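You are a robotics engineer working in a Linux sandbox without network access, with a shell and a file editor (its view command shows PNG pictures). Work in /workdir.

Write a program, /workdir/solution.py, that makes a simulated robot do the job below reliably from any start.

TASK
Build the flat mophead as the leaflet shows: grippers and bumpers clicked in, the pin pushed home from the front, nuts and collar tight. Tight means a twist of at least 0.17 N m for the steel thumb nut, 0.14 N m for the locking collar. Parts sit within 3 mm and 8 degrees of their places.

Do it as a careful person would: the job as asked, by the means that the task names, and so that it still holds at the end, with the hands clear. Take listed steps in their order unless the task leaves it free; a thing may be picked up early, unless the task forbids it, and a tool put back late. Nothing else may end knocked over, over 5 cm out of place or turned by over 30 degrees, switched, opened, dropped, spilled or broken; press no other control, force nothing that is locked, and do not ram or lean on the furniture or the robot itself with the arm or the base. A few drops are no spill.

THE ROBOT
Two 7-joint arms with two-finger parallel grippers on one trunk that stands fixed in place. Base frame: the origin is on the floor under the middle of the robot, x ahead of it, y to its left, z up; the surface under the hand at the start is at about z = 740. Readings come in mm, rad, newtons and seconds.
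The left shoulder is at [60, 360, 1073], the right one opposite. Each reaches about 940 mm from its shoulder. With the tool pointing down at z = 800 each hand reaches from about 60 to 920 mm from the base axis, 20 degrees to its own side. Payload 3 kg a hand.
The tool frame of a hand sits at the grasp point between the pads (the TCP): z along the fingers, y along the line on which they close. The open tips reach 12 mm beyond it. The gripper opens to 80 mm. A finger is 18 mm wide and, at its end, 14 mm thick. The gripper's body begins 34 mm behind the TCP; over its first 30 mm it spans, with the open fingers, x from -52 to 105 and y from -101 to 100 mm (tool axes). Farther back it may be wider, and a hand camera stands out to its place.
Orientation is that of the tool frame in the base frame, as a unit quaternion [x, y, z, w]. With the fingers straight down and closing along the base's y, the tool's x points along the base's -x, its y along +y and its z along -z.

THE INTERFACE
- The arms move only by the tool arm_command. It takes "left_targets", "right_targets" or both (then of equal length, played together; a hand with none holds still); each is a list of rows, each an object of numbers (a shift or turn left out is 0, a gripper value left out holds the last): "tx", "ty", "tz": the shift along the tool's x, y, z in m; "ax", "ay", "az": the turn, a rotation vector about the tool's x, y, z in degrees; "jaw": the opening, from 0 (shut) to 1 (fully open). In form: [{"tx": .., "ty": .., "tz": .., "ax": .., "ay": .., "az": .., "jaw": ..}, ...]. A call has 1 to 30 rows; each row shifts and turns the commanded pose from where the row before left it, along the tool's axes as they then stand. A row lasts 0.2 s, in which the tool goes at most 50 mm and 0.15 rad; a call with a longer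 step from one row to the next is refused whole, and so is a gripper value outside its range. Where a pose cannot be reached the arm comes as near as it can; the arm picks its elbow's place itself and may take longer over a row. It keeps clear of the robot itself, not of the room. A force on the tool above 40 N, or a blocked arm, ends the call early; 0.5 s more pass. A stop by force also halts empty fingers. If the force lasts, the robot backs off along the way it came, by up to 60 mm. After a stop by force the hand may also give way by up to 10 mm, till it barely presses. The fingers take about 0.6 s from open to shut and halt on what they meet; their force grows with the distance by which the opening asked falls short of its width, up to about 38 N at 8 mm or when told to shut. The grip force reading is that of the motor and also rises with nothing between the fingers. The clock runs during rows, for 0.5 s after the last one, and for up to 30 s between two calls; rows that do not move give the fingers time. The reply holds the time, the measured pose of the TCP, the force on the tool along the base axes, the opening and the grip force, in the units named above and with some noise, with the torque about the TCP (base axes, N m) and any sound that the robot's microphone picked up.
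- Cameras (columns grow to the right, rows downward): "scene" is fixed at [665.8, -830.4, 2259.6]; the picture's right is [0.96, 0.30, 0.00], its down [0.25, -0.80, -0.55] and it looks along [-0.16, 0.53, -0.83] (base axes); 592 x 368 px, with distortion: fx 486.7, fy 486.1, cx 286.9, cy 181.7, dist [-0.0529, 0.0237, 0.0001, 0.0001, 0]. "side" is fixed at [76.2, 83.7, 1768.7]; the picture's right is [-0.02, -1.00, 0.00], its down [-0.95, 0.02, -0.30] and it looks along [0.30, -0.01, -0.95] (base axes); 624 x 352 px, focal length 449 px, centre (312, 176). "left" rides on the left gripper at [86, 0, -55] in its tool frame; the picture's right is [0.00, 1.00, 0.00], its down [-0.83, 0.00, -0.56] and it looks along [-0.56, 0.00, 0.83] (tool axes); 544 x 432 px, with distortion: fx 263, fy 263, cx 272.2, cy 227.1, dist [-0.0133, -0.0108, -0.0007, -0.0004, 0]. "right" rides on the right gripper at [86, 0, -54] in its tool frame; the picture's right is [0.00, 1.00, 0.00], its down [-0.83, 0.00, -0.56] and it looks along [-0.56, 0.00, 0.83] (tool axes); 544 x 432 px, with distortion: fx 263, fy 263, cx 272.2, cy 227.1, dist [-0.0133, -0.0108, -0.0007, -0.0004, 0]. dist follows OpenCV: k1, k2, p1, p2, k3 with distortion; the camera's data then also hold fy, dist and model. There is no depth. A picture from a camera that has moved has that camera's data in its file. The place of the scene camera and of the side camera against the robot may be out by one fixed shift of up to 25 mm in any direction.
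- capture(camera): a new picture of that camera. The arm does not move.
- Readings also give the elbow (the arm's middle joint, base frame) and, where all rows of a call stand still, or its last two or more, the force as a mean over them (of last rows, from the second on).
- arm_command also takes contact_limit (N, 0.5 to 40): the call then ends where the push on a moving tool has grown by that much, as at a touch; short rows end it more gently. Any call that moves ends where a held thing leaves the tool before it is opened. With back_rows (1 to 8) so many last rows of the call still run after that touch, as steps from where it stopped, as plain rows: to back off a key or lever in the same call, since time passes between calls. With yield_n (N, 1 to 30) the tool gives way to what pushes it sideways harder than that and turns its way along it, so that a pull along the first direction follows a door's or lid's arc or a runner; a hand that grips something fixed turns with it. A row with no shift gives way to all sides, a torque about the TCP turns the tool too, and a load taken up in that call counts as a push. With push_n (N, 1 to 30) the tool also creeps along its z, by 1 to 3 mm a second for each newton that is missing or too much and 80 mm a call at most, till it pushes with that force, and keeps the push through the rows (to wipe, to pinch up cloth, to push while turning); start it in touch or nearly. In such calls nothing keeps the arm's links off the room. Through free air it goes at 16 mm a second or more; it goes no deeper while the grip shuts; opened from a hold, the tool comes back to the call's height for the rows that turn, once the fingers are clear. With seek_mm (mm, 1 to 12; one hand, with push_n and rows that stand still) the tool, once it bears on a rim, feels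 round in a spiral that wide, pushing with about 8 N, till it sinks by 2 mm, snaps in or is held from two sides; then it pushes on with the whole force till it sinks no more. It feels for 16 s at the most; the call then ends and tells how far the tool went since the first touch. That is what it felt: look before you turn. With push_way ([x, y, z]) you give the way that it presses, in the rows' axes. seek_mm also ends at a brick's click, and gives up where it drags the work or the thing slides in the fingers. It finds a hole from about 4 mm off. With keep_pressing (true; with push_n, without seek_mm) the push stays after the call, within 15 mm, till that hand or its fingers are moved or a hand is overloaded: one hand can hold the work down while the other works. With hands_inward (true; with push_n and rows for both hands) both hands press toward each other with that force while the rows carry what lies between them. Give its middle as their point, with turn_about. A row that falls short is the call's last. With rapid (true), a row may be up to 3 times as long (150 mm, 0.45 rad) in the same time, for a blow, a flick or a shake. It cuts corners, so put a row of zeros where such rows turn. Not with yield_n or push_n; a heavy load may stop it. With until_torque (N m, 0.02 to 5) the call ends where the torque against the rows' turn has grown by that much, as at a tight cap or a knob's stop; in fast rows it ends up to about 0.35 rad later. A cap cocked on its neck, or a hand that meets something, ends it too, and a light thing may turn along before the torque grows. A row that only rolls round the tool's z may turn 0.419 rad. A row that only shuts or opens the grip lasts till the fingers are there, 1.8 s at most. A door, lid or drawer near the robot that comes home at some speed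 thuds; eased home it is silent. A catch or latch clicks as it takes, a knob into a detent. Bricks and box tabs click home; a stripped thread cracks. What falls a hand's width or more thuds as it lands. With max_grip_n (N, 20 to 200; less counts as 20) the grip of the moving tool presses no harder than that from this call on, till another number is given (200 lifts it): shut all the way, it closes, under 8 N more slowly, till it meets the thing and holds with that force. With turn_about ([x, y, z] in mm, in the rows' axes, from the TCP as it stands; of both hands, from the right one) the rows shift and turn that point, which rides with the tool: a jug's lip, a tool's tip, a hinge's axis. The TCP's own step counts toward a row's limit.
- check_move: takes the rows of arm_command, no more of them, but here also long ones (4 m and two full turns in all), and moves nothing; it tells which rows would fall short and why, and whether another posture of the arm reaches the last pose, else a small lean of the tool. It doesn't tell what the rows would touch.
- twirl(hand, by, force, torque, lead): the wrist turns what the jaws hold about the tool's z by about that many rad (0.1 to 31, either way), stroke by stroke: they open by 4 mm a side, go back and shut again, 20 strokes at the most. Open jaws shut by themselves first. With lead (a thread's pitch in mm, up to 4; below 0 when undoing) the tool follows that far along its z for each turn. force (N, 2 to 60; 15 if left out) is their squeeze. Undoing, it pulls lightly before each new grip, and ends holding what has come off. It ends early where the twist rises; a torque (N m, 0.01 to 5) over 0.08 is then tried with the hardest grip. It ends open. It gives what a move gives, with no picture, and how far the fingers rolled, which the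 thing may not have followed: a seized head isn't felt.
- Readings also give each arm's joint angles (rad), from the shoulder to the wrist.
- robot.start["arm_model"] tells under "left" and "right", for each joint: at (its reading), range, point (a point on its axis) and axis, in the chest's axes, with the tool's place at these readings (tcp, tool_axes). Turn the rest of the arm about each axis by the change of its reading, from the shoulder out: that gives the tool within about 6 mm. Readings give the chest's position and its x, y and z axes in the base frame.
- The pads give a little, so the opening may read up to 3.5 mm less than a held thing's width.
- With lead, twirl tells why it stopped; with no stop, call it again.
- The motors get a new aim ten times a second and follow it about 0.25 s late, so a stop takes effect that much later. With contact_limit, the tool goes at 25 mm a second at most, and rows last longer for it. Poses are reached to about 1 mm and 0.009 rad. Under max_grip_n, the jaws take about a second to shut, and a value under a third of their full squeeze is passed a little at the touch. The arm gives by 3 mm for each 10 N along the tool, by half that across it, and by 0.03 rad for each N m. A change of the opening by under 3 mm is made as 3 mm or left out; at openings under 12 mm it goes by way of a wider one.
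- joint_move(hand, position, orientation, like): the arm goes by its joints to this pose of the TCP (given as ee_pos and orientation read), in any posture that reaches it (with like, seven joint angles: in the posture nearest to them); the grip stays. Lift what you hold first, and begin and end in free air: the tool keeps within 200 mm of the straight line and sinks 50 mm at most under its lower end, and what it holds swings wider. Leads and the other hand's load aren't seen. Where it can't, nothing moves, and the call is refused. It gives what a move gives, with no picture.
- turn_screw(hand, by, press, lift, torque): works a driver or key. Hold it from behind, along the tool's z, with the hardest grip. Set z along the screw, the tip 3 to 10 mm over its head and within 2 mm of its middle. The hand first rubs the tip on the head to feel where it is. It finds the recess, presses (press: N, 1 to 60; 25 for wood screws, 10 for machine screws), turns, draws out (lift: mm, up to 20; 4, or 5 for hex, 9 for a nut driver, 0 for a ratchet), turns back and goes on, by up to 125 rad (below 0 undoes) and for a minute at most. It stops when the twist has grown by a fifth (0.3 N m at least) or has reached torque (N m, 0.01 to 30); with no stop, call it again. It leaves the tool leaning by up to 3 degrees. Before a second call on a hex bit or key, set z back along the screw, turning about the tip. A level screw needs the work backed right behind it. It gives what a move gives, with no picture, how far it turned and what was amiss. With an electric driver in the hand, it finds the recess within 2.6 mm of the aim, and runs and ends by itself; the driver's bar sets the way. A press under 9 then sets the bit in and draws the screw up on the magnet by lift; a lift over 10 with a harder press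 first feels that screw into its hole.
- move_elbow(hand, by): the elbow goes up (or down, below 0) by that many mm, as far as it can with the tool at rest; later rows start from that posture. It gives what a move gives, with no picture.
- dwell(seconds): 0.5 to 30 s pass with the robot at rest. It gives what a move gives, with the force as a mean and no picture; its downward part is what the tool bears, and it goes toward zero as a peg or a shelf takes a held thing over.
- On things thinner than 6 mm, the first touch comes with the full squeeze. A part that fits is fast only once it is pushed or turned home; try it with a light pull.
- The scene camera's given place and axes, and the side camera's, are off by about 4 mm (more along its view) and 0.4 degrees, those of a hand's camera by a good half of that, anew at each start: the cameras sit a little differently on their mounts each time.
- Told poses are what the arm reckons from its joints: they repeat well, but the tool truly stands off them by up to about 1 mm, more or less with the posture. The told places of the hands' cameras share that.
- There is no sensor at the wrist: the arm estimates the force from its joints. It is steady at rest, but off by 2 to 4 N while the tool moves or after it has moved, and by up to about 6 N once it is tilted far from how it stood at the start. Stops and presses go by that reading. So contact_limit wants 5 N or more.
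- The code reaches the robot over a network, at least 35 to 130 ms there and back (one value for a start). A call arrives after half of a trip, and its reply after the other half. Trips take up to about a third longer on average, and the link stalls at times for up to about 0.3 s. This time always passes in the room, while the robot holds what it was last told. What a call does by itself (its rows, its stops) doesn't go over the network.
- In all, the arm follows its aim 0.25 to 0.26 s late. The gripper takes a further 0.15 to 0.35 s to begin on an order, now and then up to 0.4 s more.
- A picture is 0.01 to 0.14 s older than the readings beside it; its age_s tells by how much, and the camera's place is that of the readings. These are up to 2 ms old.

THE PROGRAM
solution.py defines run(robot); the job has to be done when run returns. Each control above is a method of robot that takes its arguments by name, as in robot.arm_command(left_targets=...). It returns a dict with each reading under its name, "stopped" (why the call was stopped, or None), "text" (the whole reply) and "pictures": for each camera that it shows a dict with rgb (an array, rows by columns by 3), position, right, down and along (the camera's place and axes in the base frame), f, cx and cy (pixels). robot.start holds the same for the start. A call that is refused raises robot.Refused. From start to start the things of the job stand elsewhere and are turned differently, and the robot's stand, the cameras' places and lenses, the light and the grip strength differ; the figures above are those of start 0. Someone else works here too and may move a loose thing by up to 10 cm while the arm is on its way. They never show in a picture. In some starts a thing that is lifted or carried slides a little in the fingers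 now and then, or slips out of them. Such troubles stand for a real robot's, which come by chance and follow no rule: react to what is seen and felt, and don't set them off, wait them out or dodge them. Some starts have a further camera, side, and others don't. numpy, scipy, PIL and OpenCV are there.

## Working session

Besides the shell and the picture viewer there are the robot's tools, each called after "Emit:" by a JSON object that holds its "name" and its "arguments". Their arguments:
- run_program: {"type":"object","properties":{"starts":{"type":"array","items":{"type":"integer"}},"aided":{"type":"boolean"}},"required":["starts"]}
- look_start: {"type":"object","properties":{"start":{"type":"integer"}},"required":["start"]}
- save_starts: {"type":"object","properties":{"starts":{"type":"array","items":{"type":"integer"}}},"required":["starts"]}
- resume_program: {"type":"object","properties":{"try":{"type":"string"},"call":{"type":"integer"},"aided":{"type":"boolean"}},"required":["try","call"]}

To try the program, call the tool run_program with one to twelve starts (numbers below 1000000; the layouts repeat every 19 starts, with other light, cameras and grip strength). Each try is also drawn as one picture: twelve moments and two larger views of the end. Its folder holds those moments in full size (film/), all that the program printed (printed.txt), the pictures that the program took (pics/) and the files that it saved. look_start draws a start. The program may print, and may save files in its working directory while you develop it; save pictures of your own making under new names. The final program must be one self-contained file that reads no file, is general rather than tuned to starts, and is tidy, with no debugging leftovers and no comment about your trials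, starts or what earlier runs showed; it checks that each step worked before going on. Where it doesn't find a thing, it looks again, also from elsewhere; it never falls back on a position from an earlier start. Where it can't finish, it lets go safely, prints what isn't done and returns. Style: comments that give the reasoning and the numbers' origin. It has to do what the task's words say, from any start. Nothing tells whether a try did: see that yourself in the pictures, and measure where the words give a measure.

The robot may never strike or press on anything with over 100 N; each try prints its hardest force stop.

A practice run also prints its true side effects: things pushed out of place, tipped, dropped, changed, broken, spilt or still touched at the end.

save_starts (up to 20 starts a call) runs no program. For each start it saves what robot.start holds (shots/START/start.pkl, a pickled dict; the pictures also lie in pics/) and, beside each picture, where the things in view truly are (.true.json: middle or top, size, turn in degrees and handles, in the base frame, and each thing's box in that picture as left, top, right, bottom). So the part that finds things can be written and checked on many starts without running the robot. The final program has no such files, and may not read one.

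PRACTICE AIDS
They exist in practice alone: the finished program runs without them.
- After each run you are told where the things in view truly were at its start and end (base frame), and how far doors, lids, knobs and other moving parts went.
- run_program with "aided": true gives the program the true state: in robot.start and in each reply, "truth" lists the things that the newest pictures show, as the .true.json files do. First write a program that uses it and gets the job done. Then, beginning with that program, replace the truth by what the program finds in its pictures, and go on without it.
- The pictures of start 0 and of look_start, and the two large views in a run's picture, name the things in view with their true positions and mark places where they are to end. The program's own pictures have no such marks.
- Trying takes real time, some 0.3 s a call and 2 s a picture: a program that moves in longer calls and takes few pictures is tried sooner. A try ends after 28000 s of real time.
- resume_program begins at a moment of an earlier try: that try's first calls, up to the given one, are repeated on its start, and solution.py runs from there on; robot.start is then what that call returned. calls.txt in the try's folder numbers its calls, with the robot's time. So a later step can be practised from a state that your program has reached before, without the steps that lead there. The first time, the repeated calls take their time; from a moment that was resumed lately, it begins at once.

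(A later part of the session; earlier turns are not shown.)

```bash
cd /workdir && cat src/e_bench.py
```

```text
# ---------------------------------------------------------------------------------------------
# What is known of the bench
# ---------------------------------------------------------------------------------------------

class Thing:
    """Something on the table. The hands keep pad mm off its cloud of surface points."""

    def __init__(self, kind, pose, shape=None, pad=4.0):
        self.kind, self.shape, self.pad = kind, shape or SHAPES[kind], pad
        self.move(pose)

    def move(self, pose):
        self.pose = pose
        self.cloud, self.tones = skin(self.shape, pose, 10 if self.kind == 'leaflet' else 5)

    @property
    def tipped(self):
        return self.kind != 'pin' and not stands(self.pose)


def clutter(blob):
    """A patch that is no part. The tallest such thing, the socket's stand, is 22 mm high."""
    middle, size, yaw = cv2.minAreaRect(blob.astype(np.float32))
    return Thing('clutter', level(*middle, TABLE, yaw), [Box(*[(-s / 2, s / 2) for s in size], (0, 22))])


# The tones in the order of search, the parts that have them, and the least patch (mm2) that can be one.
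TONED = (('black', ['socket'], 150), ('green', ['fork'], 400), ('yellow', ['bumper'], 400), ('blue', ['gripper'], 200),
         ('red', ['collar', 'pin'], 80), ('grey', ['clamp', 'nut'], 100))
# The share of edges, the likeness and the bore that a part must show. Colour alone tells the coloured
# ones; the grey ones have to be told from the socket's stand and the pin's rest.
PROOF = {'clamp': (0.65, 0.6, 0.5), 'nut': (0.6, 0.2, 0.6), 'pin': (0.52, 0.25, 0), 'other': (0.5, 0.55, 0)}


class Bench:
    def __init__(self):
        self.frame = None
        self.built = []         # (kind, seat) of each part that is on the frame
        self.fast = []          # the seats of those that are clicked in, screwed tight or pushed home
        self.loose = []
        self.fixed = []         # the leaflet, and clutter
        self.top = None         # the table's front edge, and its right and left edge
        self.walls = {}
        self.holders = []       # the socket's stand and the pin's rest
        self.counted = Counter()    # how many parts of each kind have been seen at once
        self.handled = set()    # the kinds that were taken up in the present step, and may have tumbled

    @property
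    def things(self):
        return [self.frame] * bool(self.frame) + self.loose + self.fixed

    def assembly(self, without=None):
        """The frame with its parts. Only what is clicked in sits exactly enough to place the frame by."""
        return SHAPES['frame'] + [Placed(solid, seat, kind in ('gripper', 'bumper'))
                                  for kind, seat in self.built if seat is not without for solid in SHAPES[kind]]

    def open_seats(self, kind):
        return [seat for seat in PARTS[kind].seats if (kind, seat) not in self.built]

    def set_built(self, built):
        self.built = built
        self.frame = Thing('frame', self.frame.pose, self.assembly(), 0)

    def strike_off(self, seat):
        self.set_built([entry for entry in self.built if entry[1] is not seat])

    def fit_built(self, views, kind, seat, slack, others=(), offsets=(Pose(),)):
        """The best fit of a part that sits on the frame, at one of the offsets from its seat."""
        others = [(self.assembly(seat), self.frame.pose), *others]
        return best_fit(fit_shape(views, SHAPES[kind], self.frame.pose @ seat @ offset, slack, others) for offset in offsets)

    def fit_pin(self, views):
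        """The pin in the fork, however far in it is."""
        return self.fit_built(views, 'pin', PIN_SEAT, (3, 1, 1, 0, 0.3, 0.3), (), [Pose((-out, 0, 0)) for out in range(0, 20, 4)])

    def socket_stands(self, views, others=()):
        return self.fit_built(views, 'socket', SOCKET_SEAT, (3, 3, 1, 1, 1, 1), others).share > 0.4

    def check_joint(self, views):
        """Till the pin is home it may stay in the fork or fall out, and without it the socket can topple."""
        if not self.open_seats('socket') and PIN_SEAT not in self.fast:
            self.strike_off(PIN_SEAT)
            if self.fit_pin(views).share > 0.4:
                self.set_built(self.built + [('pin', PIN_SEAT)])
            elif not self.socket_stands(views):
                self.strike_off(SOCKET_SEAT)

    def survey(self, views, leniency=0.0):
        """Finds everything anew, from views that cover the table."""
        search = Search(views)
        if self.top is None:
            front, edges, darker = search.table_edges()
            self.top = front, edges[-1], edges[1]
            # Beyond a free edge the floor shows, darker by 0.8 or more; else a wall stands 30 mm off it.
            self.walls = {side: side * edges[side] + 25 for side in SIDES if darker[side] < 0.55}
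        front, right, left = self.top
        within = (XS > front + 5)[:, None] & (YS > right + 5) & (YS < left - 8)

        edge = search.bar(search.plan(TONES[1:], 8) * within, 380, 90, np.arange(-180, 0, 2), True)[1]
        rough = edge @ level(0, 45, 0)
        fit = fit_shape(search.near(rough.p) or views, self.assembly(), rough, (4, 4, 0, 0, 0, 1.5), (), (8, 5, 3, 2, 2))
        if fit.share < 0.5:
            raise Trouble('the frame is not in sight')
        self.frame = Thing('frame', level(*fit.pose.p[:2], TABLE, fit.pose.yaw), self.assembly(), 0)
        self.check_joint(search.near(rough.p) or views)
        search.explain(self.frame.shape, self.frame.pose)

        foot = search.bar(search.plan(TONES[1:], 0) * within, 420, 16, np.arange(-120, -60, 1.5), False)[1]
        before, self.loose, self.fixed = self.loose, [], [Thing('leaflet', foot, pad=8)]
        search.explain(SHAPES['leaflet'], foot, 5)
        within &= (XS < foot.p[0] + 150)[:, None]

        # By its tone alone, a part that has tumbled may pass for one that stands.
        suspects = self.handled | {thing.kind for thing in before if thing.tipped}
        self.find_standing(search, within, set(PARTS) - suspects, leniency)
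        for kind in filter(self.lost, PARTS):
            self.find_tumbled(search, within, kind, [thing for thing in before if thing.kind == kind], leniency)
        self.find_standing(search, within, suspects, leniency)
        self.counted |= self.count()
        # What is left over is clutter, but for the shade inside the collar and the floor that shows at the edges.
        within &= (XS > front + 25)[:, None] & (YS > right + 25) & (YS < left - 25)
        collars = [thing.pose.p[:2] for thing in self.loose if thing.kind == 'collar']
        self.fixed += [clutter(blob) for blob in search.blobs(TONES[1:-1], within, 100)
                       if all(norm(blob.mean(0) - middle) > 15 for middle in collars)]
        self.holders = self.holders or self.fixed[1:]

    def count(self):
        return Counter([kind for kind, _ in self.built] + [thing.kind for thing in self.loose])

    def missing(self, kind):
        return self.count()[kind] < len(PARTS[kind].seats)

    def lost(self, kind):
        return self.count()[kind] < self.counted[kind]

    def find_standing(self, search, within, wanted, leniency):
        for tone, kinds, least in TONED:
            # A second round takes apart what lay in one patch.
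            for _ in range(2):
                blobs = search.blobs([tone], within, least)
                self.match_blobs(search, blobs, [kind for kind in kinds if kind in wanted], leniency)

    def match_blobs(self, search, blobs, kinds, leniency):
        found = []
        for k, blob in enumerate(blobs):
            for kind in filter(self.missing, kinds):
                fit, likeness = search.identify(kind, blob, rests_of(kind))
                shown = np.array([fit.share, likeness, bore_shows(search.near(fit.pose.p) or search.views, kind, fit.pose)])
                if (shown >= np.array(PROOF.get(kind, PROOF['other'])) - leniency).all():
                    found.append((shown.sum(), k, kind, fit.pose))
        taken = set()
        for _, k, kind, pose in sorted(found, key=lambda entry: -entry[0]):
            if k not in taken and self.missing(kind):
                taken.add(k)
                self.add_loose(search, kind, pose)

    def find_tumbled(self, search, within, kind, before, leniency):
        """Looks where such parts were before, and wherever their tone shows. By their edges alone,
        the stand and the rest would pass for a clamp or a nut, so they are left out."""
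        hunt, middles = Hunt(search.views, self.frame, self.loose + self.fixed), []
        spots = [(*thing.cloud.mean(0)[:2], TABLE) for thing in before] + hunt.spots(SHAPES[kind][0].tone, within)
        holders = self.holders * (kind in ('clamp', 'nut'))
        for merit, middle, pose in hunt.find(kind, spots):
            taken = [norm(middle - other) < 22 for other in middles]
            taken += [thing.shape[0].distance(thing.pose.inv([(*middle[:2], TABLE + 10)]))[0] < 10 for thing in holders]
            if merit > 0.64 - leniency and self.lost(kind) and not any(taken):
                middles.append(middle)
                self.add_loose(search, kind, true_way_up(hunt.near(middle), kind, pose))

    def add_loose(self, search, kind, pose):
        self.loose.append(Thing(kind, settled(kind, pose)))
        search.explain(SHAPES[kind], pose)

    def clutter_at(self, spot):
        return [thing for thing in self.fixed if thing.kind == 'clutter' and norm((thing.pose.p - spot)[:2]) < 45]

    def hiding(self, but=None):
        """What may stand in a line of sight."""
        return [(thing.shape, thing.pose) for thing in [self.frame] + self.loose if thing is not but]

    def check_unmoved(self, view):
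        """Someone else works here: each coloured part in plain view of an empty hand must be where it was."""
        for thing in self.loose:
            points = thing.cloud[thing.tones != 'hole']
            seen = view.shows(points, self.hiding(thing))
            if thing.kind in ('nut', 'clamp', 'pin') or seen.mean() < 0.7 or norm((points[0] - view.camera.p)[:2]) > 260:
                continue
            column, row = view.project(points[seen]).round().astype(int).T
            if (view.map('tones')[row, column] == TONES.index(thing.shape[0].tone)).mean() < 0.3:
                raise Trouble(f'a {PARTS[thing.kind].name} is no longer where it was')

    def rooms(self, tool, boxes, skip=(), enough=30.0):
        """How far boxes in a tool's axes stay from each wall and each thing, up to enough."""
        corners = tool(np.vstack([box.corners for box in boxes]))
        rooms = [wall - (side * corners[:, 1]).max() for side, wall in self.walls.items()]
        lo, hi, back = corners.min(0) - enough, corners.max(0) + enough, tool.inv
        for thing in self.things:
            points = back(thing.cloud[((thing.cloud > lo) & (thing.cloud < hi)).all(1)])
            near = len(points) and thing not in skip
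            rooms.append(min(box.distance(points).min() for box in boxes) - thing.pad if near else enough)
        return np.array(rooms + [enough])

    def arm_room(self, arm, joints):
        """How far wrist and forearm stay from the walls, from what is tall and from the other hand, parked.
        They are taken as balls; the forearm's flat side stands out by 130 mm along the wrist's axis."""
        tool, pivots, axes = arm.forward(joints)
        wrist, elbow = pivots[5], pivots[3]
        balls = np.array([tool((0, 0, -135)), tool((0, 0, -200)), wrist, (wrist + elbow) / 2, elbow,
                          wrist + 70 * axes[5], wrist - 70 * axes[5]])
        radii = np.array([60, 60, 65, 75, 115, 60, 60])
        rooms = [wall - (side * balls[:, 1] + radii).max() for side, wall in self.walls.items()]
        other = arm.parked(HAND_CORNERS) * (1, -1, 1) + (0, 35 * arm.side, 0)
        tall = np.vstack([other] + [thing.cloud[thing.cloud[:, 2] > TABLE + 60] for thing in self.things])
        return min(rooms + [(np.linalg.norm(tall[:, None] - balls, axis=2) - radii).min()])

    def free_spots(self, near, room, skip=()):
        """Places on the table with so much room round them, the nearest first."""
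        front, right, left = self.top
        behind = self.fixed[0].pose.p[0] if self.fixed else 700
        spots = mesh(np.arange(front + 60, behind - 40, 25), np.arange(right + 60, left - 60, 25))
        taken = np.vstack([thing.cloud[::2, :2] for thing in self.things if thing not in skip])
        spots = [spot for spot in spots if np.linalg.norm(taken - spot, axis=1).min() > room]
        return sorted(spots, key=lambda spot: norm(spot - near[:2]))
```

```bash
cd /workdir && cat src/f_plan.py
```

```text
# ---------------------------------------------------------------------------------------------
# Planning: which hand takes a part, how, and by which way it gets there
# ---------------------------------------------------------------------------------------------

# start: the part's pose, as the grip counts it. grip: the tool in the part's axes. width: the part's,
# between the jaws. seat: on the frame, or None if the part is only laid elsewhere. place: where it goes,
# or None if it has tumbled and is to be stood up. flipped: if it is taken with the forearm rolled over.
Plan = namedtuple('Plan', 'cost thing arm start grip width seat place flipped', defaults=[False])
PIN_TILT = -40      # with the camera up, hand and camera clear the socket while the pin goes in
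PIN_STANDOFF = 90   # so far in front of its seat, the pin's tip is well clear of the socket
PIN_REST = Pose((0, 0, 7.0), rot('y', 6))
PIN_HOLD = PIN_REST.inv @ downward((-16.5, 0, 16), 180, PIN_TILT)    # the tips stay behind the head's underside
MEETING = (520, 0, TABLE + 240)     # where a part changes hands: there they clear the socket, however they are rolled
BACK = Pose((0, 0, -100))           # from where each hand comes to it


def plain_grip(kind, hold, tilt):
    """The tool's pose in a standing part's axes. A tilted hand turns about the middle of its hold, 6 mm past
    the TCP, and rises by as much as the corner of its tips would sink."""
    (yaw, x, y, _), angle = hold, np.radians(abs(tilt))
    height = PARTS[kind].height - 6 + 9 * np.sin(angle) - 6.4 * (1 - np.cos(angle))
    return downward((x, y, height), yaw, tilt) @ Pose((0, 0, -6))


def grip_of(thing, hold, tilt):
    """The pin is taken by the middle of its head, however it dips."""
    grip = plain_grip(thing.kind, hold, tilt)
    return thing.pose.inv @ level(*thing.pose((-8, 0, 0)), thing.pose.yaw) @ grip if thing.kind == 'pin' else grip


@functools.cache
def any_grips(kind):
    """The grips from all sides for which a part's own shape leaves room: each with a price for holding it
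    by an edge or an end, the tool's pose in the part's axes, and the width."""
    cloud, grips = np.vstack([solid.outline(np.ones(3), 3)[0] for solid in SHAPES[kind]]), []
    for (pinch, width), angle, flip, back in itertools.product(PINCHES[kind], range(0, 360, 10), (0, 180), (2, 6, 10)):
        grip = pinch @ Pose(R=rot('y', angle) @ rot('z', flip)) @ Pose((0, 0, -back))
        if min(box.distance(grip.inv(cloud)).min() for box in hand(width + 4)) > 0.5:
            grips.append((back + norm(pinch.p[:2]) / 4, grip, width))
    return grips


def stands_up(grip, width, room):
    """If a hand with this grip can stand its part on the table: from above, with room under the hand's body."""
    return grip.R[2, 2] < -0.57 and lowest(grip, BODY) > room and lowest(grip, fingers(width)) > room - 9


@functools.cache
def hand_solid(width):
    """A hand with the room that its fingers need to open, and points on its edges."""
    boxes = BODY + fingers(width) + fingers(width + 12)
    return boxes, np.vstack([box.outline(None, 5 + norm(box.hi - box.lo) / 20)[0] for box in boxes])


def hands_gap(between, widths):
    """How far two hands stay apart, the second at this pose in the axes of the first; 0 if it is under 2.5 mm."""
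    (boxes, points), (other_boxes, other_points) = map(hand_solid, widths)
    gap = np.inf
    for solids, cloud in ((boxes, between(other_points)), (other_boxes, between.inv(points))):
        for box in solids:
            gap = min(gap, box.distance(cloud).min())
            if gap < 2.5:
                return 0.0
    return gap


@functools.cache
def second_grips(kind, grip, width):
    """The handiest plain grips by which a part can be taken while another hand has it, each with a price and a width."""
    options = []
    for tilt, hold, turn in itertools.product((0, -12, 12, -22, 22, -35), PARTS[kind].holds, copies(kind, Pose())):
        second = turn @ plain_grip(kind, hold, tilt)
        if len(options) < 12 and grip.R[:, 2] @ second.R[:, 2] < 0.2:
            gap = hands_gap(grip.inv @ second, (round(width), hold[3]))
            options += [(abs(tilt) / 2 + max(9 - gap, 0) ** 2 / 2, second, hold[3])] if gap else []
    return sorted(options, key=lambda option: option[0])[:4]


def at_rest(kind, spot, yaw):
    return level(*spot, TABLE, yaw) @ (PIN_REST if kind == 'pin' else Pose())


def copies(kind, pose):
    """The poses in which a part looks just the same."""
    step = 15 if kind in ROUND else 360 if kind in ('clamp', 'pin') else 180
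    return [pose @ level(0, 0, 0, yaw) for yaw in range(0, 360, step)]


def cheapest(options):
    best = min(options, key=lambda option: option[0], default=(np.inf,))
    return best if np.isfinite(best[0]) else None


class Planner:
    def __init__(self, bench, arms):
        self.bench, self.arms = bench, arms

    def cost(self, arm, tool, width, skip=(), lifts=(0, 50, 115), flipped=False):
        """How awkward it is to come down to this pose of the tool: inf if it can't be done."""
        boxes = hand(width)
        if arm.side * tool.p[1] < -210 or lowest(tool, BODY) < TABLE + 8:
            return np.inf
        rooms = np.minimum.reduce([self.bench.rooms(tool.raised(lift), boxes, skip) for lift in (0, 25, 50)])
        if rooms.min() < -2:
            return np.inf
        # Tight places count most, and a reach across to the other side a little.
        return (self.strain(arm, [tool.raised(lift) for lift in lifts[::-1]], flipped)
                + (np.maximum(12 - rooms, 0) ** 2).sum() / 8 + max(-arm.side * tool.p[1], 0) / 50)

    def strain(self, arm, tools, flipped=False):
        """How awkward it is for the arm to take the tool straight through these poses."""
        joints, leeway = None, np.inf
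        for tool in tools:
            joints = arm.solve(tool, joints, flipped)
            if joints is None or self.bench.arm_room(arm, joints) < 5:
                return np.inf
            leeway = min(leeway, arm.leeway(joints))
        # Joints near their ends count, a twisted wrist, and an elbow that swings out, as it does when the wrist is straight.
        return 40 * max(0.3 - leeway, 0) + abs(joints[6] - arm.limits[6].mean()) / 2 + 15 * abs(joints[2])

    def pickings(self, thing, arms, holds, tilts):
        """The ways to take a part, the plainest first: each with its price, the hand, the grip and the width."""
        ways = [(abs(tilt) + 0.5 * norm(hold[1:3]) + 4 * (hold[3] != holds[0][3]), arm, grip_of(thing, hold, tilt), hold[3])
                for tilt in tilts for hold in holds for arm in arms]
        return sorted(ways, key=lambda way: way[0])

    def transfer(self, thing, goals, holds, tilts=(0, -12, 12, -22, 22), arms=None):
        """The best way for one hand to take a part to one of the goals, each a seat (or None) and a pose."""
        # The pin's rest is made for the fingers to pass beside the pin.
        skip = [thing] + self.bench.clutter_at(thing.pose.p) * (thing.kind == 'pin')
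        best = None
        for price, arm, grip, width in self.pickings(thing, arms or self.arms, holds, tilts):
            if best and best.cost < price + 3:
                break
            pick = cheapest((self.cost(arm, pose @ grip, width + 12, skip), pose) for pose in copies(thing.kind, thing.pose))
            put = pick and cheapest((self.cost(arm, pose @ grip, width + 10, [thing], (0, 60, 90)), seat, pose)
                                    for seat, goal in goals for pose in copies(thing.kind, goal))
            if put and not (best and best.cost < price + pick[0] + put[0]):
                best = Plan(price + pick[0] + put[0], thing, arm, pick[1], grip, width, *put[1:])
        return best

    def mounting(self, thing):
        if thing.kind == 'pin':
            return self.pinning(thing)
        # A part is pushed home, so it is held near its middle.
        return self.transfer(thing, [(seat, self.bench.frame.pose @ seat) for seat in self.bench.open_seats(thing.kind)],
                             [hold for hold in PARTS[thing.kind].holds if norm(hold[1:3]) < 20])

    def pinning(self, thing):
        """The pin lies too low to be taken at the slant at which it goes in, unless there is room
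        round it. So it is first laid at a free spot; this plans for that, by a hand that can go on."""
        def regrip(arm, place, laying=None):
            hold = place @ PIN_HOLD
            laying = laying or downward(hold.p, hold.yaw)
            return (self.cost(arm, hold, 24, [thing]) + self.strain(arm, [laying.raised(60), laying, hold])
                    + norm(place.p - thing.pose.p) / 100)

        spots = self.bench.free_spots(thing.pose.p, 48, [thing])[:180:3]
        places = [at_rest('pin', spot, yaw) for spot in spots for yaw in (180, 135, 225)]
        plans = []
        for arm in self.arms:
            home, ahead = (self.bench.frame.pose @ PIN_SEAT @ Pose((-gap, 0, 0)) @ PIN_HOLD for gap in (0, PIN_STANDOFF))
            cost = self.cost(arm, ahead, 14, [thing], (0, 50), True)
            if np.isfinite(cost) and arm.solve(home, flipped=True) is not None:
                for place in sorted(places, key=functools.partial(regrip, arm))[:5]:
                    plan = self.transfer(thing, [(None, place)], PARTS['pin'].holds[:1], (0, -12, 12, -22, -35), [arm])
                    if plan:
                        plans.append(plan._replace(cost=plan.cost + cost + regrip(arm, place, place @ plan.grip), seat=PIN_SEAT))
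        return cheapest(plans)

    def handy_places(self, thing, arms, away=None):
        """Free places where a part is easy to take again, the nearest first, and far from the point away."""
        kind = thing.kind
        yaws = (180,) if kind == 'pin' else (0, 90, 180, 270) if kind == 'clamp' else (0,) if kind in ROUND else (0, 90)
        spots = [spot for spot in self.bench.free_spots(thing.pose.p, 62, [thing]) if away is None or norm(spot - away[:2]) > 160]
        for spot, yaw in itertools.product(spots[:240:3], yaws):
            place = at_rest(kind, spot, yaw)
            grip = grip_of(Thing(kind, place), PARTS[kind].holds[0], 0)
            if any(self.cost(arm, pose @ grip, 45, [thing]) < 4 for pose in copies(kind, place)[::3] for arm in arms):
                yield place

    def relay(self, thing, away=None):
        goals = [(None, place) for place in itertools.islice(self.handy_places(thing, self.arms, away), 8)]
        return self.transfer(thing, goals, PARTS[thing.kind].holds, (0, -12, 12, -22, 22, -35))

    def righting(self, thing):
        """A way to take a part that has tumbled, such that the same hand can stand it up, or else the other one."""
        ways, best = [], None
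        for (price, grip, width), pose in itertools.product(any_grips(thing.kind), copies(thing.kind, thing.pose)):
            # The hand comes from within 50 degrees of plumb, and its jaws close all but level.
            _, roll, pitch = np.abs(np.degrees(np.arcsin(np.clip(pose.R[2] @ grip.R, -1, 1))))
            if pitch > 40 and roll < 22 and lowest(pose @ grip, fingers(width + 12)) > TABLE + 3.5 and pose.R[2] @ grip.R[:, 2] < 0:
                direct = stands_up(grip, width, 10)
                ways.append((price + (90 - pitch) / 4 + roll / 2 + 40 * (not direct), pose, grip, width, direct))
        # Clutter close by may be no more than the part's shadow; at a price, the hand may feel if that is so.
        shade = self.bench.clutter_at(thing.cloud.mean(0))
        skips = [([thing], 0)] + [([thing] + shade, 60)] * bool(shade)
        for price, pose, grip, width, direct in sorted(ways, key=lambda way: way[0]):
            if best and best.cost < price + 12:
                break
            for (skip, risk), arm, flipped in itertools.product(skips, self.arms, (False, True)):
                bound = best.cost if best else np.inf
                if price + risk + 15 * flipped < bound and (direct or second_grips(thing.kind, grip, width)):
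                    cost = price + risk + 15 * flipped + self.cost(arm, pose @ grip, width + 12, skip, flipped=flipped)
                    if cost < bound - 3 and not direct:
                        cost += (self.meeting(arm, thing.kind, grip, width) or [np.inf])[0] / 2
                    if cost < bound - 3:
                        best = Plan(cost, thing, arm, pose, grip, width, None, None, flipped)
        return best

    def meeting(self, giver, kind, grip, width):
        """How the other hand takes over a held part: the cost, the giver's pose, the new grip and its width."""
        taker, options = self.arms[giver is self.arms[0]], []
        for price, second, second_width in second_grips(kind, grip, width):
            # The hands face each other across the robot's middle, at the roll that suits both arms.
            facing = grip.inv @ second
            turn = Rotation.align_vectors([(0, -giver.side, 0)], [(0, 0, 1) - facing.R[:, 2]])[0].as_matrix()
            for offer in (Pose(MEETING, rot('y', roll) @ turn) for roll in range(0, 360, 20)):
                strain = sum(self.strain(arm, [tool @ BACK, tool]) for arm, tool in ((giver, offer), (taker, offer @ facing)))
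                options.append((price + strain, offer, second, second_width))
        return cheapest(options)

    def next_move(self, kind, moved):
        """The handiest part of a kind and its seat, or else a move that brings that nearer.
        What was moved before is not moved again."""
        things = sorted((thing for thing in self.bench.loose if thing.kind == kind), key=lambda thing: thing.tipped)
        # A part that has tumbled may lie on the frame, or on the one that is wanted, so it comes first.
        plan = next(filter(None, (self.righting(thing) for thing in self.bench.loose if thing.tipped)), None)
        if plan or not things:
            return plan
        plan = cheapest(filter(None, (self.mounting(thing) for thing in things if not thing.tipped)))
        if plan and plan.cost < 45:
            return plan
        thing = plan.thing if plan else things[0]
        relay = None if thing in moved or thing.tipped else self.relay(thing)
        if plan or relay:
            return relay if not plan or relay and relay.cost + 25 < plan.cost else plan
        others = [other for other in self.bench.loose if other is not thing and other not in moved and not other.tipped]
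        others = [other for other in others if norm(other.pose.p - thing.pose.p) < (130 if other.kind == 'socket' else 90)]
        return next(filter(None, (self.relay(other, thing.pose.p) for other in others)), None)

    def freeing_pin(self):
        """A move for the pin, if it lies where the built-up frame will bar the hand from it."""
        pins = [thing for thing in self.bench.loose if thing.kind == 'pin']
        later = copy.copy(self.bench)
        later.loose = pins
        later.set_built([(kind, seat) for kind in list(PARTS)[:-2] for seat in PARTS[kind].seats])
        later.frame.pad = 15    # the frame is loose, and the work on it may shift it by a centimetre
        return None if not pins or Planner(later, self.arms).relay(pins[0]) else self.relay(pins[0])

    def putting_down(self, arm):
        """A free place for what a hand holds: upright if the grip allows it, and else as it lay."""
        thing, rest = arm.load, at_rest(arm.load.kind, (0, 0), 0)
        if thing.tipped and not stands_up(arm.inhand.inv, arm.width, 5):
            rest = Pose((0, 0, TABLE + thing.pose.p[2] - thing.cloud[:, 2].min()), thing.pose.R)
        handy = [place.p[:2] for place in itertools.islice(self.handy_places(thing, [arm], self.bench.frame.pose.p), 8)]
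        for spot in handy + self.bench.free_spots(arm.pose.p, 50)[::3]:
            places = (level(*spot, 0, yaw) @ rest for yaw in range(0, 360, 30))
            best = cheapest((self.cost(arm, place.raised(6) @ arm.inhand.inv, arm.width + 10), place) for place in places)
            if best:
                return best[1]
        raise Trouble(f'there is no free place for the {PARTS[thing.kind].name}')

    def pressing(self, kind, seat):
        """The hand, and its pose with the low edge of the shut tips on a part that clicks in."""
        place, best = self.bench.frame.pose @ seat, None
        for tilt in (0, -12, 12, -22, 22):
            tips = (downward(place((0, 0, CLICKED[kind])), place.yaw + yaw, tilt) for yaw in range(0, 360, 15))
            tools = [tip @ Pose((-9 * np.sign(tilt), 0, -TIPS)) for tip in tips]
            options = [(self.cost(arm, tool, 0, [self.bench.frame], (0, 50)) + abs(tilt), arm, tool)
                       for arm in self.arms for tool in tools]
            best = cheapest(options + [best] * bool(best))
            if best and best[0] < abs(tilt) + 12:
                break
        return best

    def screwing(self, kind, tcp):
        """The hand, the yaw at which its strokes begin, and their length."""
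        yaws, width, options = np.arange(-180, 180, 20), PARTS[kind].holds[0][3] + 12, []
        for arm in self.arms:
            # The part in the jaws is the frame's own, so the frame is left out.
            costs = np.array([self.cost(arm, downward(tcp, yaw), width, [self.bench.frame], (0, 50)) for yaw in yaws])
            for first, steps in itertools.product(range(len(yaws)), (8, 6, 4, 2)):
                options.append((costs[first - np.arange(steps + 1)].max() + 3 * (8 - steps), arm, yaws[first], 20 * steps))
        return cheapest(options)

    def clear_way(self, arm, first, last):
        """If hand, load and wrist stay clear while the joints go evenly from one posture to the other."""
        boxes = hand(arm.width)
        if arm.load:
            points = (arm.inhand @ arm.load.pose.inv)(arm.load.cloud)
            boxes.append(Box(*zip(points.min(0), points.max(0))))
        # The socket topples at a touch, and the joints don't keep in step exactly, so it gets a wide berth.
        tall = np.vstack([np.empty((0, 3))] + [thing.cloud[thing.cloud[:, 2] > TABLE + 60]
                                               for thing in self.bench.things if thing.kind != 'leaflet'])
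        corners, rooms = np.vstack([box.corners for box in boxes]), []
        for share in np.linspace(0, 1, int(np.abs(last - first).max() / 0.04) + 3):
            joints = first + share * (last - first)
            tool = arm.forward(joints)[0]
            if any((box.distance(tool.inv(tall)) < 40).any() for box in boxes):
                return False
            rooms.append(min(self.bench.rooms(tool, boxes).min(), self.bench.arm_room(arm, joints) + 10,
                             tool(corners)[:, 2].min() - TABLE - 10))
        # The ends may lie nearer to a wall or to the leaflet than the way between them should.
        return min(rooms) > max(8, min(20, rooms[0] - 3, rooms[-1] - 3))

    def routes(self, arm, goal, flipped=False):
        """The clear ways, the lowest first: the pose to rise to, and the pose and posture to go to,
        over the goal. What slips from a low hand does not fall far."""
        rises = sorted({max(arm.pose.p[2], TABLE + height) for height in (0, 65, 95, 130, 170, 230, 290)})
        falls = sorted({max(goal.p[2], TABLE + height) for height in (0, 95, 130, 170, 230, 290)})
        firsts = {z: arm.solve(arm.pose.at_height(z), arm.joints) if z > arm.pose.p[2] else arm.joints for z in rises}
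        lasts = {z: arm.solve(goal.at_height(z), flipped=flipped) for z in falls}
        start = arm.pose
        for rise, fall in sorted(itertools.product(rises, falls), key=lambda pair: 2 * pair[0] + pair[1]):
            if firsts[rise] is not None and lasts[fall] is not None and self.clear_way(arm, firsts[rise], lasts[fall]):
                yield start.at_height(rise), goal.at_height(fall), lasts[fall]
```

```bash
cd /workdir && sed -n 1,300p src/g_job.py
```

```text
# ---------------------------------------------------------------------------------------------
# The job
# ---------------------------------------------------------------------------------------------

# The fork and the socket sit with play, so what goes onto them is aimed at them, not at the frame.
BASES = {'socket': ('fork', FORK_SEAT, (3, 3, 1, 1, 0.3, 1)), 'pin': ('fork', FORK_SEAT, (2, 2, 1, 0.3, 0.3, 1)),
         'collar': ('socket', SOCKET_SEAT, (3, 3, 1, 1, 1, 1))}
TRIES = 6       # for each step


class Job:
    def __init__(self, robot):
        self.link = Link(robot)
        self.arms = [Arm(self.link, name) for name in ('left', 'right')]
        self.bench = Bench()
        self.planner = Planner(self.bench, self.arms)
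        self.surveys = 0
        self.pin_is_free = False

    # Getting about and looking round

    def other(self, arm):
        return self.arms[arm is self.arms[0]]

    def try_routes(self, arm, goal, flipped=False):
        for start, end, joints in itertools.islice(self.planner.routes(arm, goal, flipped), 8):
            arm.go(start)
            if arm.posture(end, joints):
                # A load may have swivelled on the way, and hang lower.
                arm.go(goal, contact_limit=12)
                return True
        return False

    def travel(self, arm, goal, flipped=False):
        if not self.try_routes(arm, goal, flipped):
            self.park(arm)
            if not self.try_routes(arm, goal, flipped):
                raise Trouble(f'there is no clear way for the {arm.name} hand')

    def park(self, arm):
        if norm(arm.pose.to(arm.parked)) > 5 and not self.try_routes(arm, arm.parked):
            # With no way known to be clear, the one that begins high is the safest.
            arm.line(arm.pose.at_height(max(arm.pose.p[2], TABLE + 220)))
            arm.swing(arm.parked)

    def survey(self, leniency=0.0):
        """Each hand looks down from four places over its half of the table; every other time, from others."""
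        shift = np.array([-30, -45]) * (self.surveys % 2)
        self.surveys += 1
        views = []
        for arm in self.arms:
            self.park(arm)
        for arm in self.arms:
            arm.jaw(80)
            own = []
            for x, y in np.array([(440, 370), (440, 125), (670, 125), (670, 370)]) + shift:
                arm.swing(Pose((x, y * arm.side, arm.parked.p[2]), arm.parked.R))
                own.append(arm.look())
            arm.swing(arm.parked)
            if arm.tint is None:
                arm.calibrate(own)
            views += own
        self.bench.survey(views, leniency)

    def refit(self, thing, views):
        """Places a loose part more exactly. From afar, the socket's turn and the clamp's ends are in doubt.
        Only if it stands does the table fix its height, so that the last view is enough."""
        kind, yaws = thing.kind, {'socket': range(0, 180, 30), 'clamp': (0, 180)}.get(thing.kind, (0,))
        views = views if thing.tipped else views[-1:]
        fits = [fit_widely(views, thing.shape, thing.pose @ level(0, 0, 0, yaw), slack_at_rest(kind, thing.pose, 4, 8),
                           self.bench.hiding(thing)) for yaw in yaws]
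        best = max(fits, key=lambda fit: fit.share + 0.03 * (fit is fits[0]))
        if best.share < 0.42:
            raise Trouble(f'the {PARTS[kind].name} is not where it was')
        thing.move(best.pose if kind == 'pin' or thing.tipped else best.pose.at_height(thing.pose.p[2]))

    def refit_frame(self, view, others):
        """The frame is loose, and work on it shifts it by a few mm."""
        frame = self.bench.frame

        def fit_from(*shift):
            return fit_shape([view], frame.shape, frame.pose @ level(*shift), (3, 3, 1.5, 0.3, 0.3, 1), others, (8, 5, 3, 2))

        fit = fit_from(0, 0, 0)
        if fit.count < 40:
            return      # too little of it is in view to tell anything
        if fit.share < 0.6:
            fit = best_fit(fit_from(*shift) for shift in mesh((-8, 0, 8), (-8, 0, 8), [0], (-2.5, 0, 2.5)))
        if fit.share < 0.5:
            raise Trouble('the frame is not where it was')
        frame.move(level(*fit.pose.p[:2], TABLE, fit.pose.yaw))

    # Taking and leaving

    def take(self, planning):
        """Plans, looks from high up and from near by, plans anew if the part lies otherwise, and takes it."""
        def is_near(pose, planned):
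            return norm(planned.to(pose)[:3]) < 8 and norm(planned.to(pose)[3:]) < 12

        for _ in range(4):
            plan = planning()
            if plan is None:
                raise Trouble('the part was not found, or no hand can get at it')
            arm, thing = plan.arm, plan.thing
            thing.move(plan.start)
            self.park(self.other(arm))
            self.travel(arm, (plan.start @ plan.grip).raised(115), plan.flipped)
            arm.jaw(plan.width + 12)
            high = arm.look()
            self.bench.check_unmoved(high)
            self.refit(thing, [high])
            if is_near(thing.pose, plan.start):
                arm.go((thing.pose @ plan.grip).raised(45), rest=1)
                near = arm.look()
                self.refit(thing, [high, near])
                if thing.tipped or thing.kind in self.bench.handled:
                    thing.move(settled(thing.kind, true_way_up([near], thing.kind, thing.pose)))
            if is_near(thing.pose, plan.start):
                break
        else:
            raise Trouble(f'the {PARTS[thing.kind].name} looks different each time')
        grasp = thing.pose @ plan.grip
        # The way down lies in the jaws' plane, which leans only for a part that has tumbled.
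        arm.go(grasp.raised(30).moved(-30 * grasp.R[2, 1] * grasp.R[:, 1]), stride=8)
        if arm.feel(grasp, 8, 4):
            if arm.pose.p[2] > grasp.p[2] + 4:
                raise Trouble(f'something is in the way at the {PARTS[thing.kind].name}')
            arm.go(arm.pose.raised(1))
        self.grip(arm, thing, plan.width)
        return plan

    def shut(self, arm, thing, width):
        self.bench.handled.add(thing.kind)
        arm.jaw(0)
        if abs(arm.width - width) > 2.5:
            raise Trouble(f'the jaws shut on {arm.width} mm, not on the {PARTS[thing.kind].name}')

    def grip(self, arm, thing, width):
        """Shuts the jaws, measures the part's pose in them while the table still fixes its height, and lifts it."""
        self.shut(arm, thing, width)
        view = arm.look()
        arm.load, arm.inhand, arm.held_width = thing, self.measure_grip(view, thing), arm.width
        self.bench.loose.remove(thing)
        arm.sighted = self.sight_load(arm, view, arm.inhand)
        arm.go(arm.pose.raised(26), stride=15)      # clear of the socket's stand
        if abs(arm.width - arm.held_width) > 3:
            self.set_down(arm)
            raise Trouble(f'the {PARTS[thing.kind].name} slides down in the fingers')

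    def measure_grip(self, view, thing):
        """The pose in the tool's axes of a part that has been gripped, and thereby drawn to the jaws' middle."""
        pose, slack = thing.pose, slack_at_rest(thing.kind, thing.pose, 2, 3)
        if thing.kind == 'pin':
            # The highlight along its shaft passes for an edge, so the fit is held to the jaws' line.
            pose, slack = Pose(pose.p, rot('z', wrap(view.tool.yaw - pose.yaw, 180)) @ pose.R), (2, 0.1, 1.5, 0, 4, 0.7)
        if not thing.tipped:
            pose = pose.moved(-view.tool.inv(pose.p)[1] * view.tool.R[:, 1])
        return view.tool.inv @ fit_widely([view], thing.shape, pose, slack, self.bench.hiding(thing)).pose

    def sight_load(self, arm, view, inhand):
        """The held part's pose in the tool as one picture gives it. It can slide along the pads and
        swivel between them."""
        shape = [Placed(solid, inhand, True) for solid in arm.load.shape]
        fit = fit_widely([view], shape, view.tool, (3, 0.15, 3, 0.5, 5, 0.5))
        return Fit(view.tool.inv @ fit.pose @ inhand, fit.share, fit.edges)

    def follow_load(self, arm, view):
        """Checks that the part is still held. One picture misjudges depth, so only a plain shift of
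        the outline from where it was first seen counts as a slide."""
        name = PARTS[arm.load.kind].name
        if abs(arm.width - arm.held_width) > 3:
            raise Trouble(f'the {name} has slipped from the fingers')
        now = self.sight_load(arm, view, arm.sighted.pose)
        slide = now.pose @ arm.sighted.pose.inv
        slid = any(np.abs(e.misses(view.tool @ slide) - e.misses(view.tool)).max() > 2.5 for e in now.edges)
        # A like background takes away up to 40 % of the edges; a new pose has to be better proven.
        if now.share < (0.75 if slid else 0.5) * arm.sighted.share:
            raise Trouble(f'the {name} has shifted far in the fingers')
        if slid:
            arm.inhand, arm.sighted = slide @ arm.inhand, now
        return [(arm.load.shape, view.tool @ arm.inhand)]

    def let_go(self, arm, gap=10):
        thing, pose = arm.load, arm.pose @ arm.inhand
        arm.load = None
        arm.jaw(arm.width + gap)
        return thing, pose

    def set_down(self, arm):
        """Puts the load down by feel, however it sits in the jaws."""
        arm.feel(arm.pose.at_height(TABLE), 6, 2.5)
        self.let_go(arm)

    def lay(self, arm, place, gap=10):
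        """Sets the load on the table and opens the jaws."""
        self.travel(arm, (place @ arm.inhand.inv).raised(60))
        self.follow_load(arm, arm.look())
        goal = place @ arm.inhand.inv
        arm.feel(goal.raised(5), 8, 4) or arm.feel(goal.raised(-4))
        if arm.pose.p[2] > goal.p[2] + 7:
            self.bench.fixed.append(clutter(place.p[:2] + mesh((-20, 20), (-20, 20))))
            raise Trouble('the free spot is taken')
        thing, pose = self.let_go(arm, gap)
        thing.move(at_rest(thing.kind, pose.p[:2], place.yaw))
        self.bench.loose.append(thing)
        return thing

    def move_aside(self, plan):
        if plan.place is None:
            return self.stand_up(plan.arm)
        self.lay(plan.arm, plan.place)
        plan.arm.withdraw()

    def stand_up(self, arm):
        """Stands a part that had tumbled on the table, and looks for what it may have hidden."""
        if not stands_up(arm.inhand.inv, arm.width, 5):
            arm = self.hand_over(arm)
        self.lay(arm, self.planner.putting_down(arm))
        arm.withdraw()
        self.survey()

    def hand_over(self, giver):
        """Passes the load to the other hand, which takes it by its top, and returns that hand."""
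        taker, thing = self.other(giver), giver.load
        plan = self.planner.meeting(giver, thing.kind, giver.inhand.inv, giver.width)
        if plan is None:
            raise Trouble(f'the other hand has no room to take the {PARTS[thing.kind].name}')
        _, offer, grip, width = plan
        taker.jaw(width + 12)
        self.travel(taker, offer @ giver.inhand @ grip @ BACK)
        try:
            self.travel(giver, offer @ BACK)
            giver.go(offer, rest=1)
            self.follow_load(giver, giver.look())
            grasp = giver.pose @ giver.inhand @ grip
            taker.go(grasp @ Pose((0, 0, -45)), rest=1)
            if taker.feel(grasp, 8, 4):
                raise Trouble(f'the {taker.name} hand does not pass round the {PARTS[thing.kind].name}')
            self.shut(taker, thing, width)
            giver.load, taker.load, taker.inhand, taker.held_width = None, thing, grip.inv, taker.width
        finally:
            empty = giver if taker.load else taker
            empty.jaw(empty.width + 10)
            empty.line(empty.pose @ BACK, stride=10)
            self.park(empty)
        taker.sighted = self.sight_load(taker, taker.look(), taker.inhand)
        return taker

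    # Putting together

    def aim(self, arm, seat, turn=Pose()):
        """Looks, and tells where the tool must be for its load to sit in the seat."""
        view, kind = arm.look(), arm.load.kind
        held = self.follow_load(arm, view)
        self.refit_frame(view, held)
        place = self.bench.frame.pose @ seat
        if kind == 'pin' and not self.bench.socket_stands([view], held):
            raise Trouble('the socket does not stand in the fork')
        if kind in BASES:
            seen = self.seat_by_base(view, kind, seat, held)
            place = level(*seen.p[:2], seen.p[2] if kind == 'pin' else place.p[2], seen.yaw)
        return place @ turn @ arm.inhand.inv

    def seat_by_base(self, view, kind, seat, others=()):
        """Where a seat is, going by the part that carries it."""
        base, base_seat, slack = BASES[kind]
        fit = self.bench.fit_built([view], base, base_seat, slack, others)
        if fit.share < 0.4:
            raise Trouble(f'the {PARTS[base].name} is not in its place')
        return fit.pose @ base_seat.inv @ seat

    def mount(self, plan):
        """Lowers the held part into its seat, pushes it home and lets go."""
        arm, kind, seat, snaps = plan.arm, plan.thing.kind, plan.seat, self.link.snaps
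        part, start = PARTS[kind], seat.raised(THREADS[kind].length if kind in THREADS else 0)
        turn = level(0, 0, 0, plan.place.yaw - (self.bench.frame.pose @ seat).yaw)
        goal = self.bench.frame.pose @ start @ turn @ arm.inhand.inv
        self.travel(arm, goal.raised(part.entry + 45))
        goal = self.aim(arm, start, turn)
        for _ in range(3):
            arm.go(goal.raised(part.entry + 10), rest=1)
            goal = self.aim(arm, start, turn)
            if self.lower(arm, goal, kind):
                break
            arm.feel(arm.pose.at_height(goal.p[2] + part.entry + 10), 10, 4)
        else:
            raise Trouble(f'the {part.name} does not go in')
        self.let_go(arm)
        self.bench.set_built(self.bench.built + [(kind, seat)])
        arm.withdraw()
        if kind in CLICKED and self.link.snaps > snaps:
            self.bench.fast.append(seat)
        else:
            self.inspect(arm, kind, seat, start @ turn)

    def lower(self, arm, goal, kind):
        """Goes down till the part bears, pushes, and tells if it got home. On a rim it feels round for the way in."""
        part, snaps = PARTS[kind], self.link.snaps
```

```bash
cd /workdir && sed -n 300,600p src/g_job.py
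```

```text
        part, snaps = PARTS[kind], self.link.snaps

        def home():
            return self.link.snaps > snaps or arm.pose.p[2] - goal.p[2] < 2.5

        arm.go(goal.raised(part.entry + 3), stride=3)
        arm.feel(goal.raised(-4))
        if kind in CLICKED or not home():
            # A part that has only caught on a chamfer goes on; a search would then drag the frame about.
            arm.push(part.push)
        if not home():
            arm.push(8, seek_mm=4)
            if kind in CLICKED:
                arm.push(part.push)
        return home()

    def inspect(self, arm, kind, seat, expected):
        """Checks by sight that a part has stayed where it was left."""
        view = arm.look()
        self.refit_frame(view, [])
        fit = self.bench.fit_built([view], kind, seat, (2, 2, 2, 1, 1, 2 * (kind not in ROUND)), offsets=[seat.inv @ expected])
        if fit.share < 0.3 or norm((self.bench.frame.pose @ expected).to(fit.pose)[:3]) > 5:
            self.bench.strike_off(seat)
            raise Trouble(f'the {PARTS[kind].name} does not sit in its place')

    def press(self, kind, seat):
        """Clicks in, with the shut tips, a part that was not heard to click in the fingers."""
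        plan = self.planner.pressing(kind, seat)
        if plan is None:
            raise Trouble(f'no hand has room to press the {PARTS[kind].name}')
        _, arm, top = plan
        snaps = self.link.snaps
        self.park(self.other(arm))
        self.travel(arm, top.raised(45))
        arm.jaw(0)
        for force in (30, 33, 33):
            arm.go(top.raised(9))
            arm.feel(top.raised(-4))
            arm.push(force)
            if self.link.snaps > snaps:
                break
        else:
            print(f'A {PARTS[kind].name} made no click when pressed; it may have been in already.')
        arm.go(top.raised(50))
        self.bench.fast.append(seat)

    def screw(self, kind, seat):
        """Screws a nut or the collar down in strokes, and tightens it."""
        thread, width = THREADS[kind], PARTS[kind].holds[0][3]
        tcp = (self.bench.frame.pose @ seat).raised(thread.height).p
        plan = self.planner.screwing(kind, tcp)
        if plan is None:
            raise Trouble(f'no hand has room to turn the {PARTS[kind].name}')
        _, arm, yaw, stroke = plan
        self.park(self.other(arm))
        self.travel(arm, downward(tcp, yaw).raised(50))
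        arm.jaw(width + 10)
        view = arm.look()
        self.bench.check_unmoved(view)
        self.refit_frame(view, [])
        heights = [level(0, 0, up) for up in np.linspace(0, thread.length, 3)]
        fit = self.bench.fit_built([view], kind, seat, (2, 2, 1, 0, 0, 0), offsets=heights)
        if fit.share < 0.5:
            raise Trouble(f'the {PARTS[kind].name} is not on its thread')
        ready = downward((*fit.pose.p[:2], tcp[2]), yaw)
        arm.go(ready.raised(25))
        if arm.feel(ready, 8, 4) and arm.pose.p[2] > tcp[2] + 3:
            raise Trouble(f'the fingers do not pass round the {PARTS[kind].name}')

        def twist(angle, torque):
            """One stroke at a time, so that the hand stays where it has room. Tells if the torque was met."""
            reply = self.link.call('twirl', hand=arm.name, by=np.radians(angle), torque=torque, lead=thread.pitch)
            arm.go(ready)
            return 'torque asked' in (reply['stopped'] or '')

        if not any(twist(stroke, thread.tight) for _ in range(int(2 * 360 * thread.length / thread.pitch / stroke))):
            raise Trouble(f'the {PARTS[kind].name} does not get tight')
        # Half as much again for margin, or as much as the pads can give before they slip.
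        twist(30, 1.6 * thread.tight)
        arm.withdraw()
        self.inspect(arm, kind, seat, seat)
        self.bench.fast.append(seat)
        if kind == 'collar':
            self.bench.fast.remove(PIN_SEAT)    # twisting the collar works the pin out a little

    def insert_pin(self, plan):
        arm, helper = plan.arm, self.other(plan.arm)
        self.regrip_pin(plan)
        self.travel(arm, self.bench.frame.pose @ PIN_SEAT @ Pose((-PIN_STANDOFF, 0, 0)) @ arm.inhand.inv, flipped=True)
        goal = self.aim(arm, PIN_SEAT)
        way = (self.bench.frame.pose @ PIN_SEAT).R[:, 0]
        try:
            self.hold_frame(helper)
            self.feed_pin(arm, goal, way)
            self.let_go(arm)
            self.bench.set_built(self.bench.built + [('pin', PIN_SEAT)])
            arm.go(arm.pose.moved(-30 * way), rest=1)
            self.push_pin_home(arm, 0)
        finally:
            helper.line(helper.pose.raised(70))
            self.park(helper)
            arm.line(arm.pose.moved(-20 * way), stride=10)      # so that the hand can rise past the socket

    def regrip_pin(self, plan):
        """Lays the pin at the planned spot, and takes it again at the slant at which it goes in."""
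        arm = plan.arm
        # The jaws open by 2 mm a side only, so that the pin can't roll off while the hand tilts.
        pin = self.lay(arm, plan.place, 4)
        arm.go(arm.pose.raised(2), (pin.pose @ PIN_HOLD).raised(3), rest=1)
        self.refit(pin, [arm.look()])
        grasp = at_rest('pin', pin.pose.p[:2], plan.place.yaw) @ PIN_HOLD
        arm.go(grasp.raised(3))
        if arm.feel(grasp.raised(-4), 5, 1):
            arm.go(arm.pose.raised(1.2), rest=1)
        self.grip(arm, pin, plan.width)

    def feed_pin(self, arm, goal, way):
        """Aims, and feeds the held pin through the fork and the socket till it is all but home."""
        def gap():
            return (goal.p - arm.pose.p) @ way

        def is_in(within):
            """A pin that has slid off the cheek also gets ahead, but off the hole's line."""
            return gap() < within and norm(np.cross(goal.p - arm.pose.p, way)) < 5

        for _ in range(3):
            for ahead in (50, 41):
                arm.go(goal.moved(-ahead * way), rest=1)
                goal = self.aim(arm, PIN_SEAT)
            arm.go(goal.moved(-36 * way), rest=1)
            arm.feel(goal.moved(2 * way), 6)
            if not is_in(28):
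                arm.push(12, way, seek_mm=3)
            if is_in(28):
                # It catches as it enters the rear cheek. The held frame stands 14 N.
                arm.feel(goal.moved(4 * way), PARTS['pin'].push, 1)
            if is_in(8):
                return
            arm.line(arm.pose.moved((gap() - 50) * way), stride=3)
        raise Trouble('the pin does not go in')

    def hold_frame(self, arm):
        """Presses the loose frame to the table, on a rear gripper, turned to keep clear of the other hand."""
        frame = self.bench.frame.pose
        top = downward(frame((-arm.side * RING_X, RING_Y, PLATE + CLICKED['gripper'] + TIPS)), frame.yaw + 90 - arm.side * 140)
        arm.jaw(0)
        self.travel(arm, top.raised(70))
        arm.go(top.raised(6))
        arm.feel(top.raised(-4))
        arm.push(30, keep_pressing=True)

    def push_pin_home(self, arm, least):
        """With the hand in front of the pin: pushes it in with the shut tips, so many times at least
        and till it is seen to be home. A picture places its head to about 1.5 mm."""
        for pushes in range(4):
            view = arm.look()
            self.refit_frame(view, [])
            home, fit = self.seat_by_base(view, 'pin', PIN_SEAT), self.bench.fit_pin([view])
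            if fit.share < 0.4:
                raise Trouble('the pin is not in the fork')
            out = -home.to(fit.pose)[0]
            if out < 2.5 and pushes >= least:
                self.bench.fast.append(PIN_SEAT)
                return
            # At this slant the tips' front edge lies 15 mm ahead of the TCP and 3.7 mm under it.
            touch = level(*home.p, home.yaw) @ downward((-PIN_HEAD - 15, 0, 3.7), 180, PIN_TILT)
            way, back = home.R[:, 0], arm.pose
            arm.jaw(0)
            arm.go(touch.moved(-(out + 6) * way), rest=1)
            arm.feel(touch.moved(1.5 * way), 6 + out, 1)
            arm.go(back, rest=1)
            arm.jaw(30)
        raise Trouble('the pin is not home')

    def return_to_pin(self):
        before = self.bench.frame.pose @ PIN_SEAT @ Pose((-35, 0, 0)) @ PIN_HOLD
        best = cheapest((self.planner.cost(arm, before, 30, [self.bench.frame], (0, 50), True), arm) for arm in self.arms)
        if best is None:
            raise Trouble('no hand gets in front of the pin')
        arm = best[1]
        self.park(self.other(arm))
        arm.jaw(30)
        self.travel(arm, before.moved(before.R[:, 2] * (-30, -30, 0)), flipped=True)
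        arm.go(before, rest=1)
        self.push_pin_home(arm, 1)

    # The steps, and what is done when one goes wrong

    def free_pin(self):
        if self.planner.freeing_pin():
            self.move_aside(self.take(self.planner.freeing_pin))
        self.pin_is_free = True

    def fit_part(self, kind):
        """Puts one more part of a kind on the frame, after any moves that it takes to get at it."""
        moved = []
        while len(moved) < 5:
            plan = self.take(lambda: self.planner.next_move(kind, moved))
            if plan.seat is not None:
                return self.insert_pin(plan) if kind == 'pin' else self.mount(plan)
            self.move_aside(plan)
            moved.append(plan.thing)
        raise Trouble(f'no hand can get at the {PARTS[kind].name}')

    def to_do(self):
        """The steps that remain, in the leaflet's order, each with its name."""
        if not self.pin_is_free:
            yield 'making room for the pin', self.free_pin
        for kind, part in PARTS.items():
            seats = [seat for built, seat in self.bench.built if built == kind]
            names = [f'{part.name} {k + 1}' if len(part.seats) > 1 else f'the {part.name}' for k in range(len(part.seats))]
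            for name, seat in zip(names, seats):
                if seat in self.bench.fast:
                    continue
                if kind in CLICKED:
                    yield f'clicking in {name}', functools.partial(self.press, kind, seat)
                elif kind in THREADS:
                    yield f'tightening {name}', functools.partial(self.screw, kind, seat)
                elif kind == 'pin':
                    yield 'pushing the pin home', self.return_to_pin
            for name in names[len(seats):]:
                yield f'fitting {name}', functools.partial(self.fit_part, kind)

    def stand_clear(self, anywhere=False):
        """Lays what is held at a free place, or just where it is, and takes the hands away."""
        for arm in sorted(self.arms, key=lambda arm: arm.pose.p[2]):
            if arm.load and arm.width > 8:
                if not anywhere:
                    arm.feel(arm.pose.at_height(max(arm.pose.p[2], TABLE + 110)), 15, 5)
                    self.travel(arm, (self.planner.putting_down(arm) @ arm.inhand.inv).raised(60))
                self.set_down(arm)
            arm.load = None
            if arm.pose.p[2] < TABLE + 160:
                arm.jaw(arm.width + 6)
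                arm.line(arm.pose.raised(50))
            self.park(arm)

    def work(self):
        """Does step after step. After a trouble it clears the hands, looks round anew and sees what remains."""
        troubles, in_doubt = Counter(), True
        while True:
            name, step = next(self.to_do(), (None, None))
            if step is None or troubles[name] == TRIES:
                return
            try:
                if in_doubt:
                    self.stand_clear(anywhere=troubles[name] > 3)
                    self.survey(0.04 * max(troubles[name] - 1, 0))
                else:
                    step()
                    self.bench.handled.clear()
                in_doubt = False
            except (Trouble, ValueError) as trouble:    # the latter from a picture with nothing to measure in it
                print(f'Trouble in {name}: {trouble}.')
                troubles[name] += 1
                in_doubt = True


def run(robot):
    job = Job(robot)
    job.work()
    for anywhere in (False, True):
        try:
            job.stand_clear(anywhere)
            break
        except Trouble as trouble:
            print(f'The hands are not clear: {trouble}.')
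    undone = [name for name, _ in job.to_do()]
    print(f"Not done: {', '.join(undone)}." if undone else 'The mophead is built.')
```

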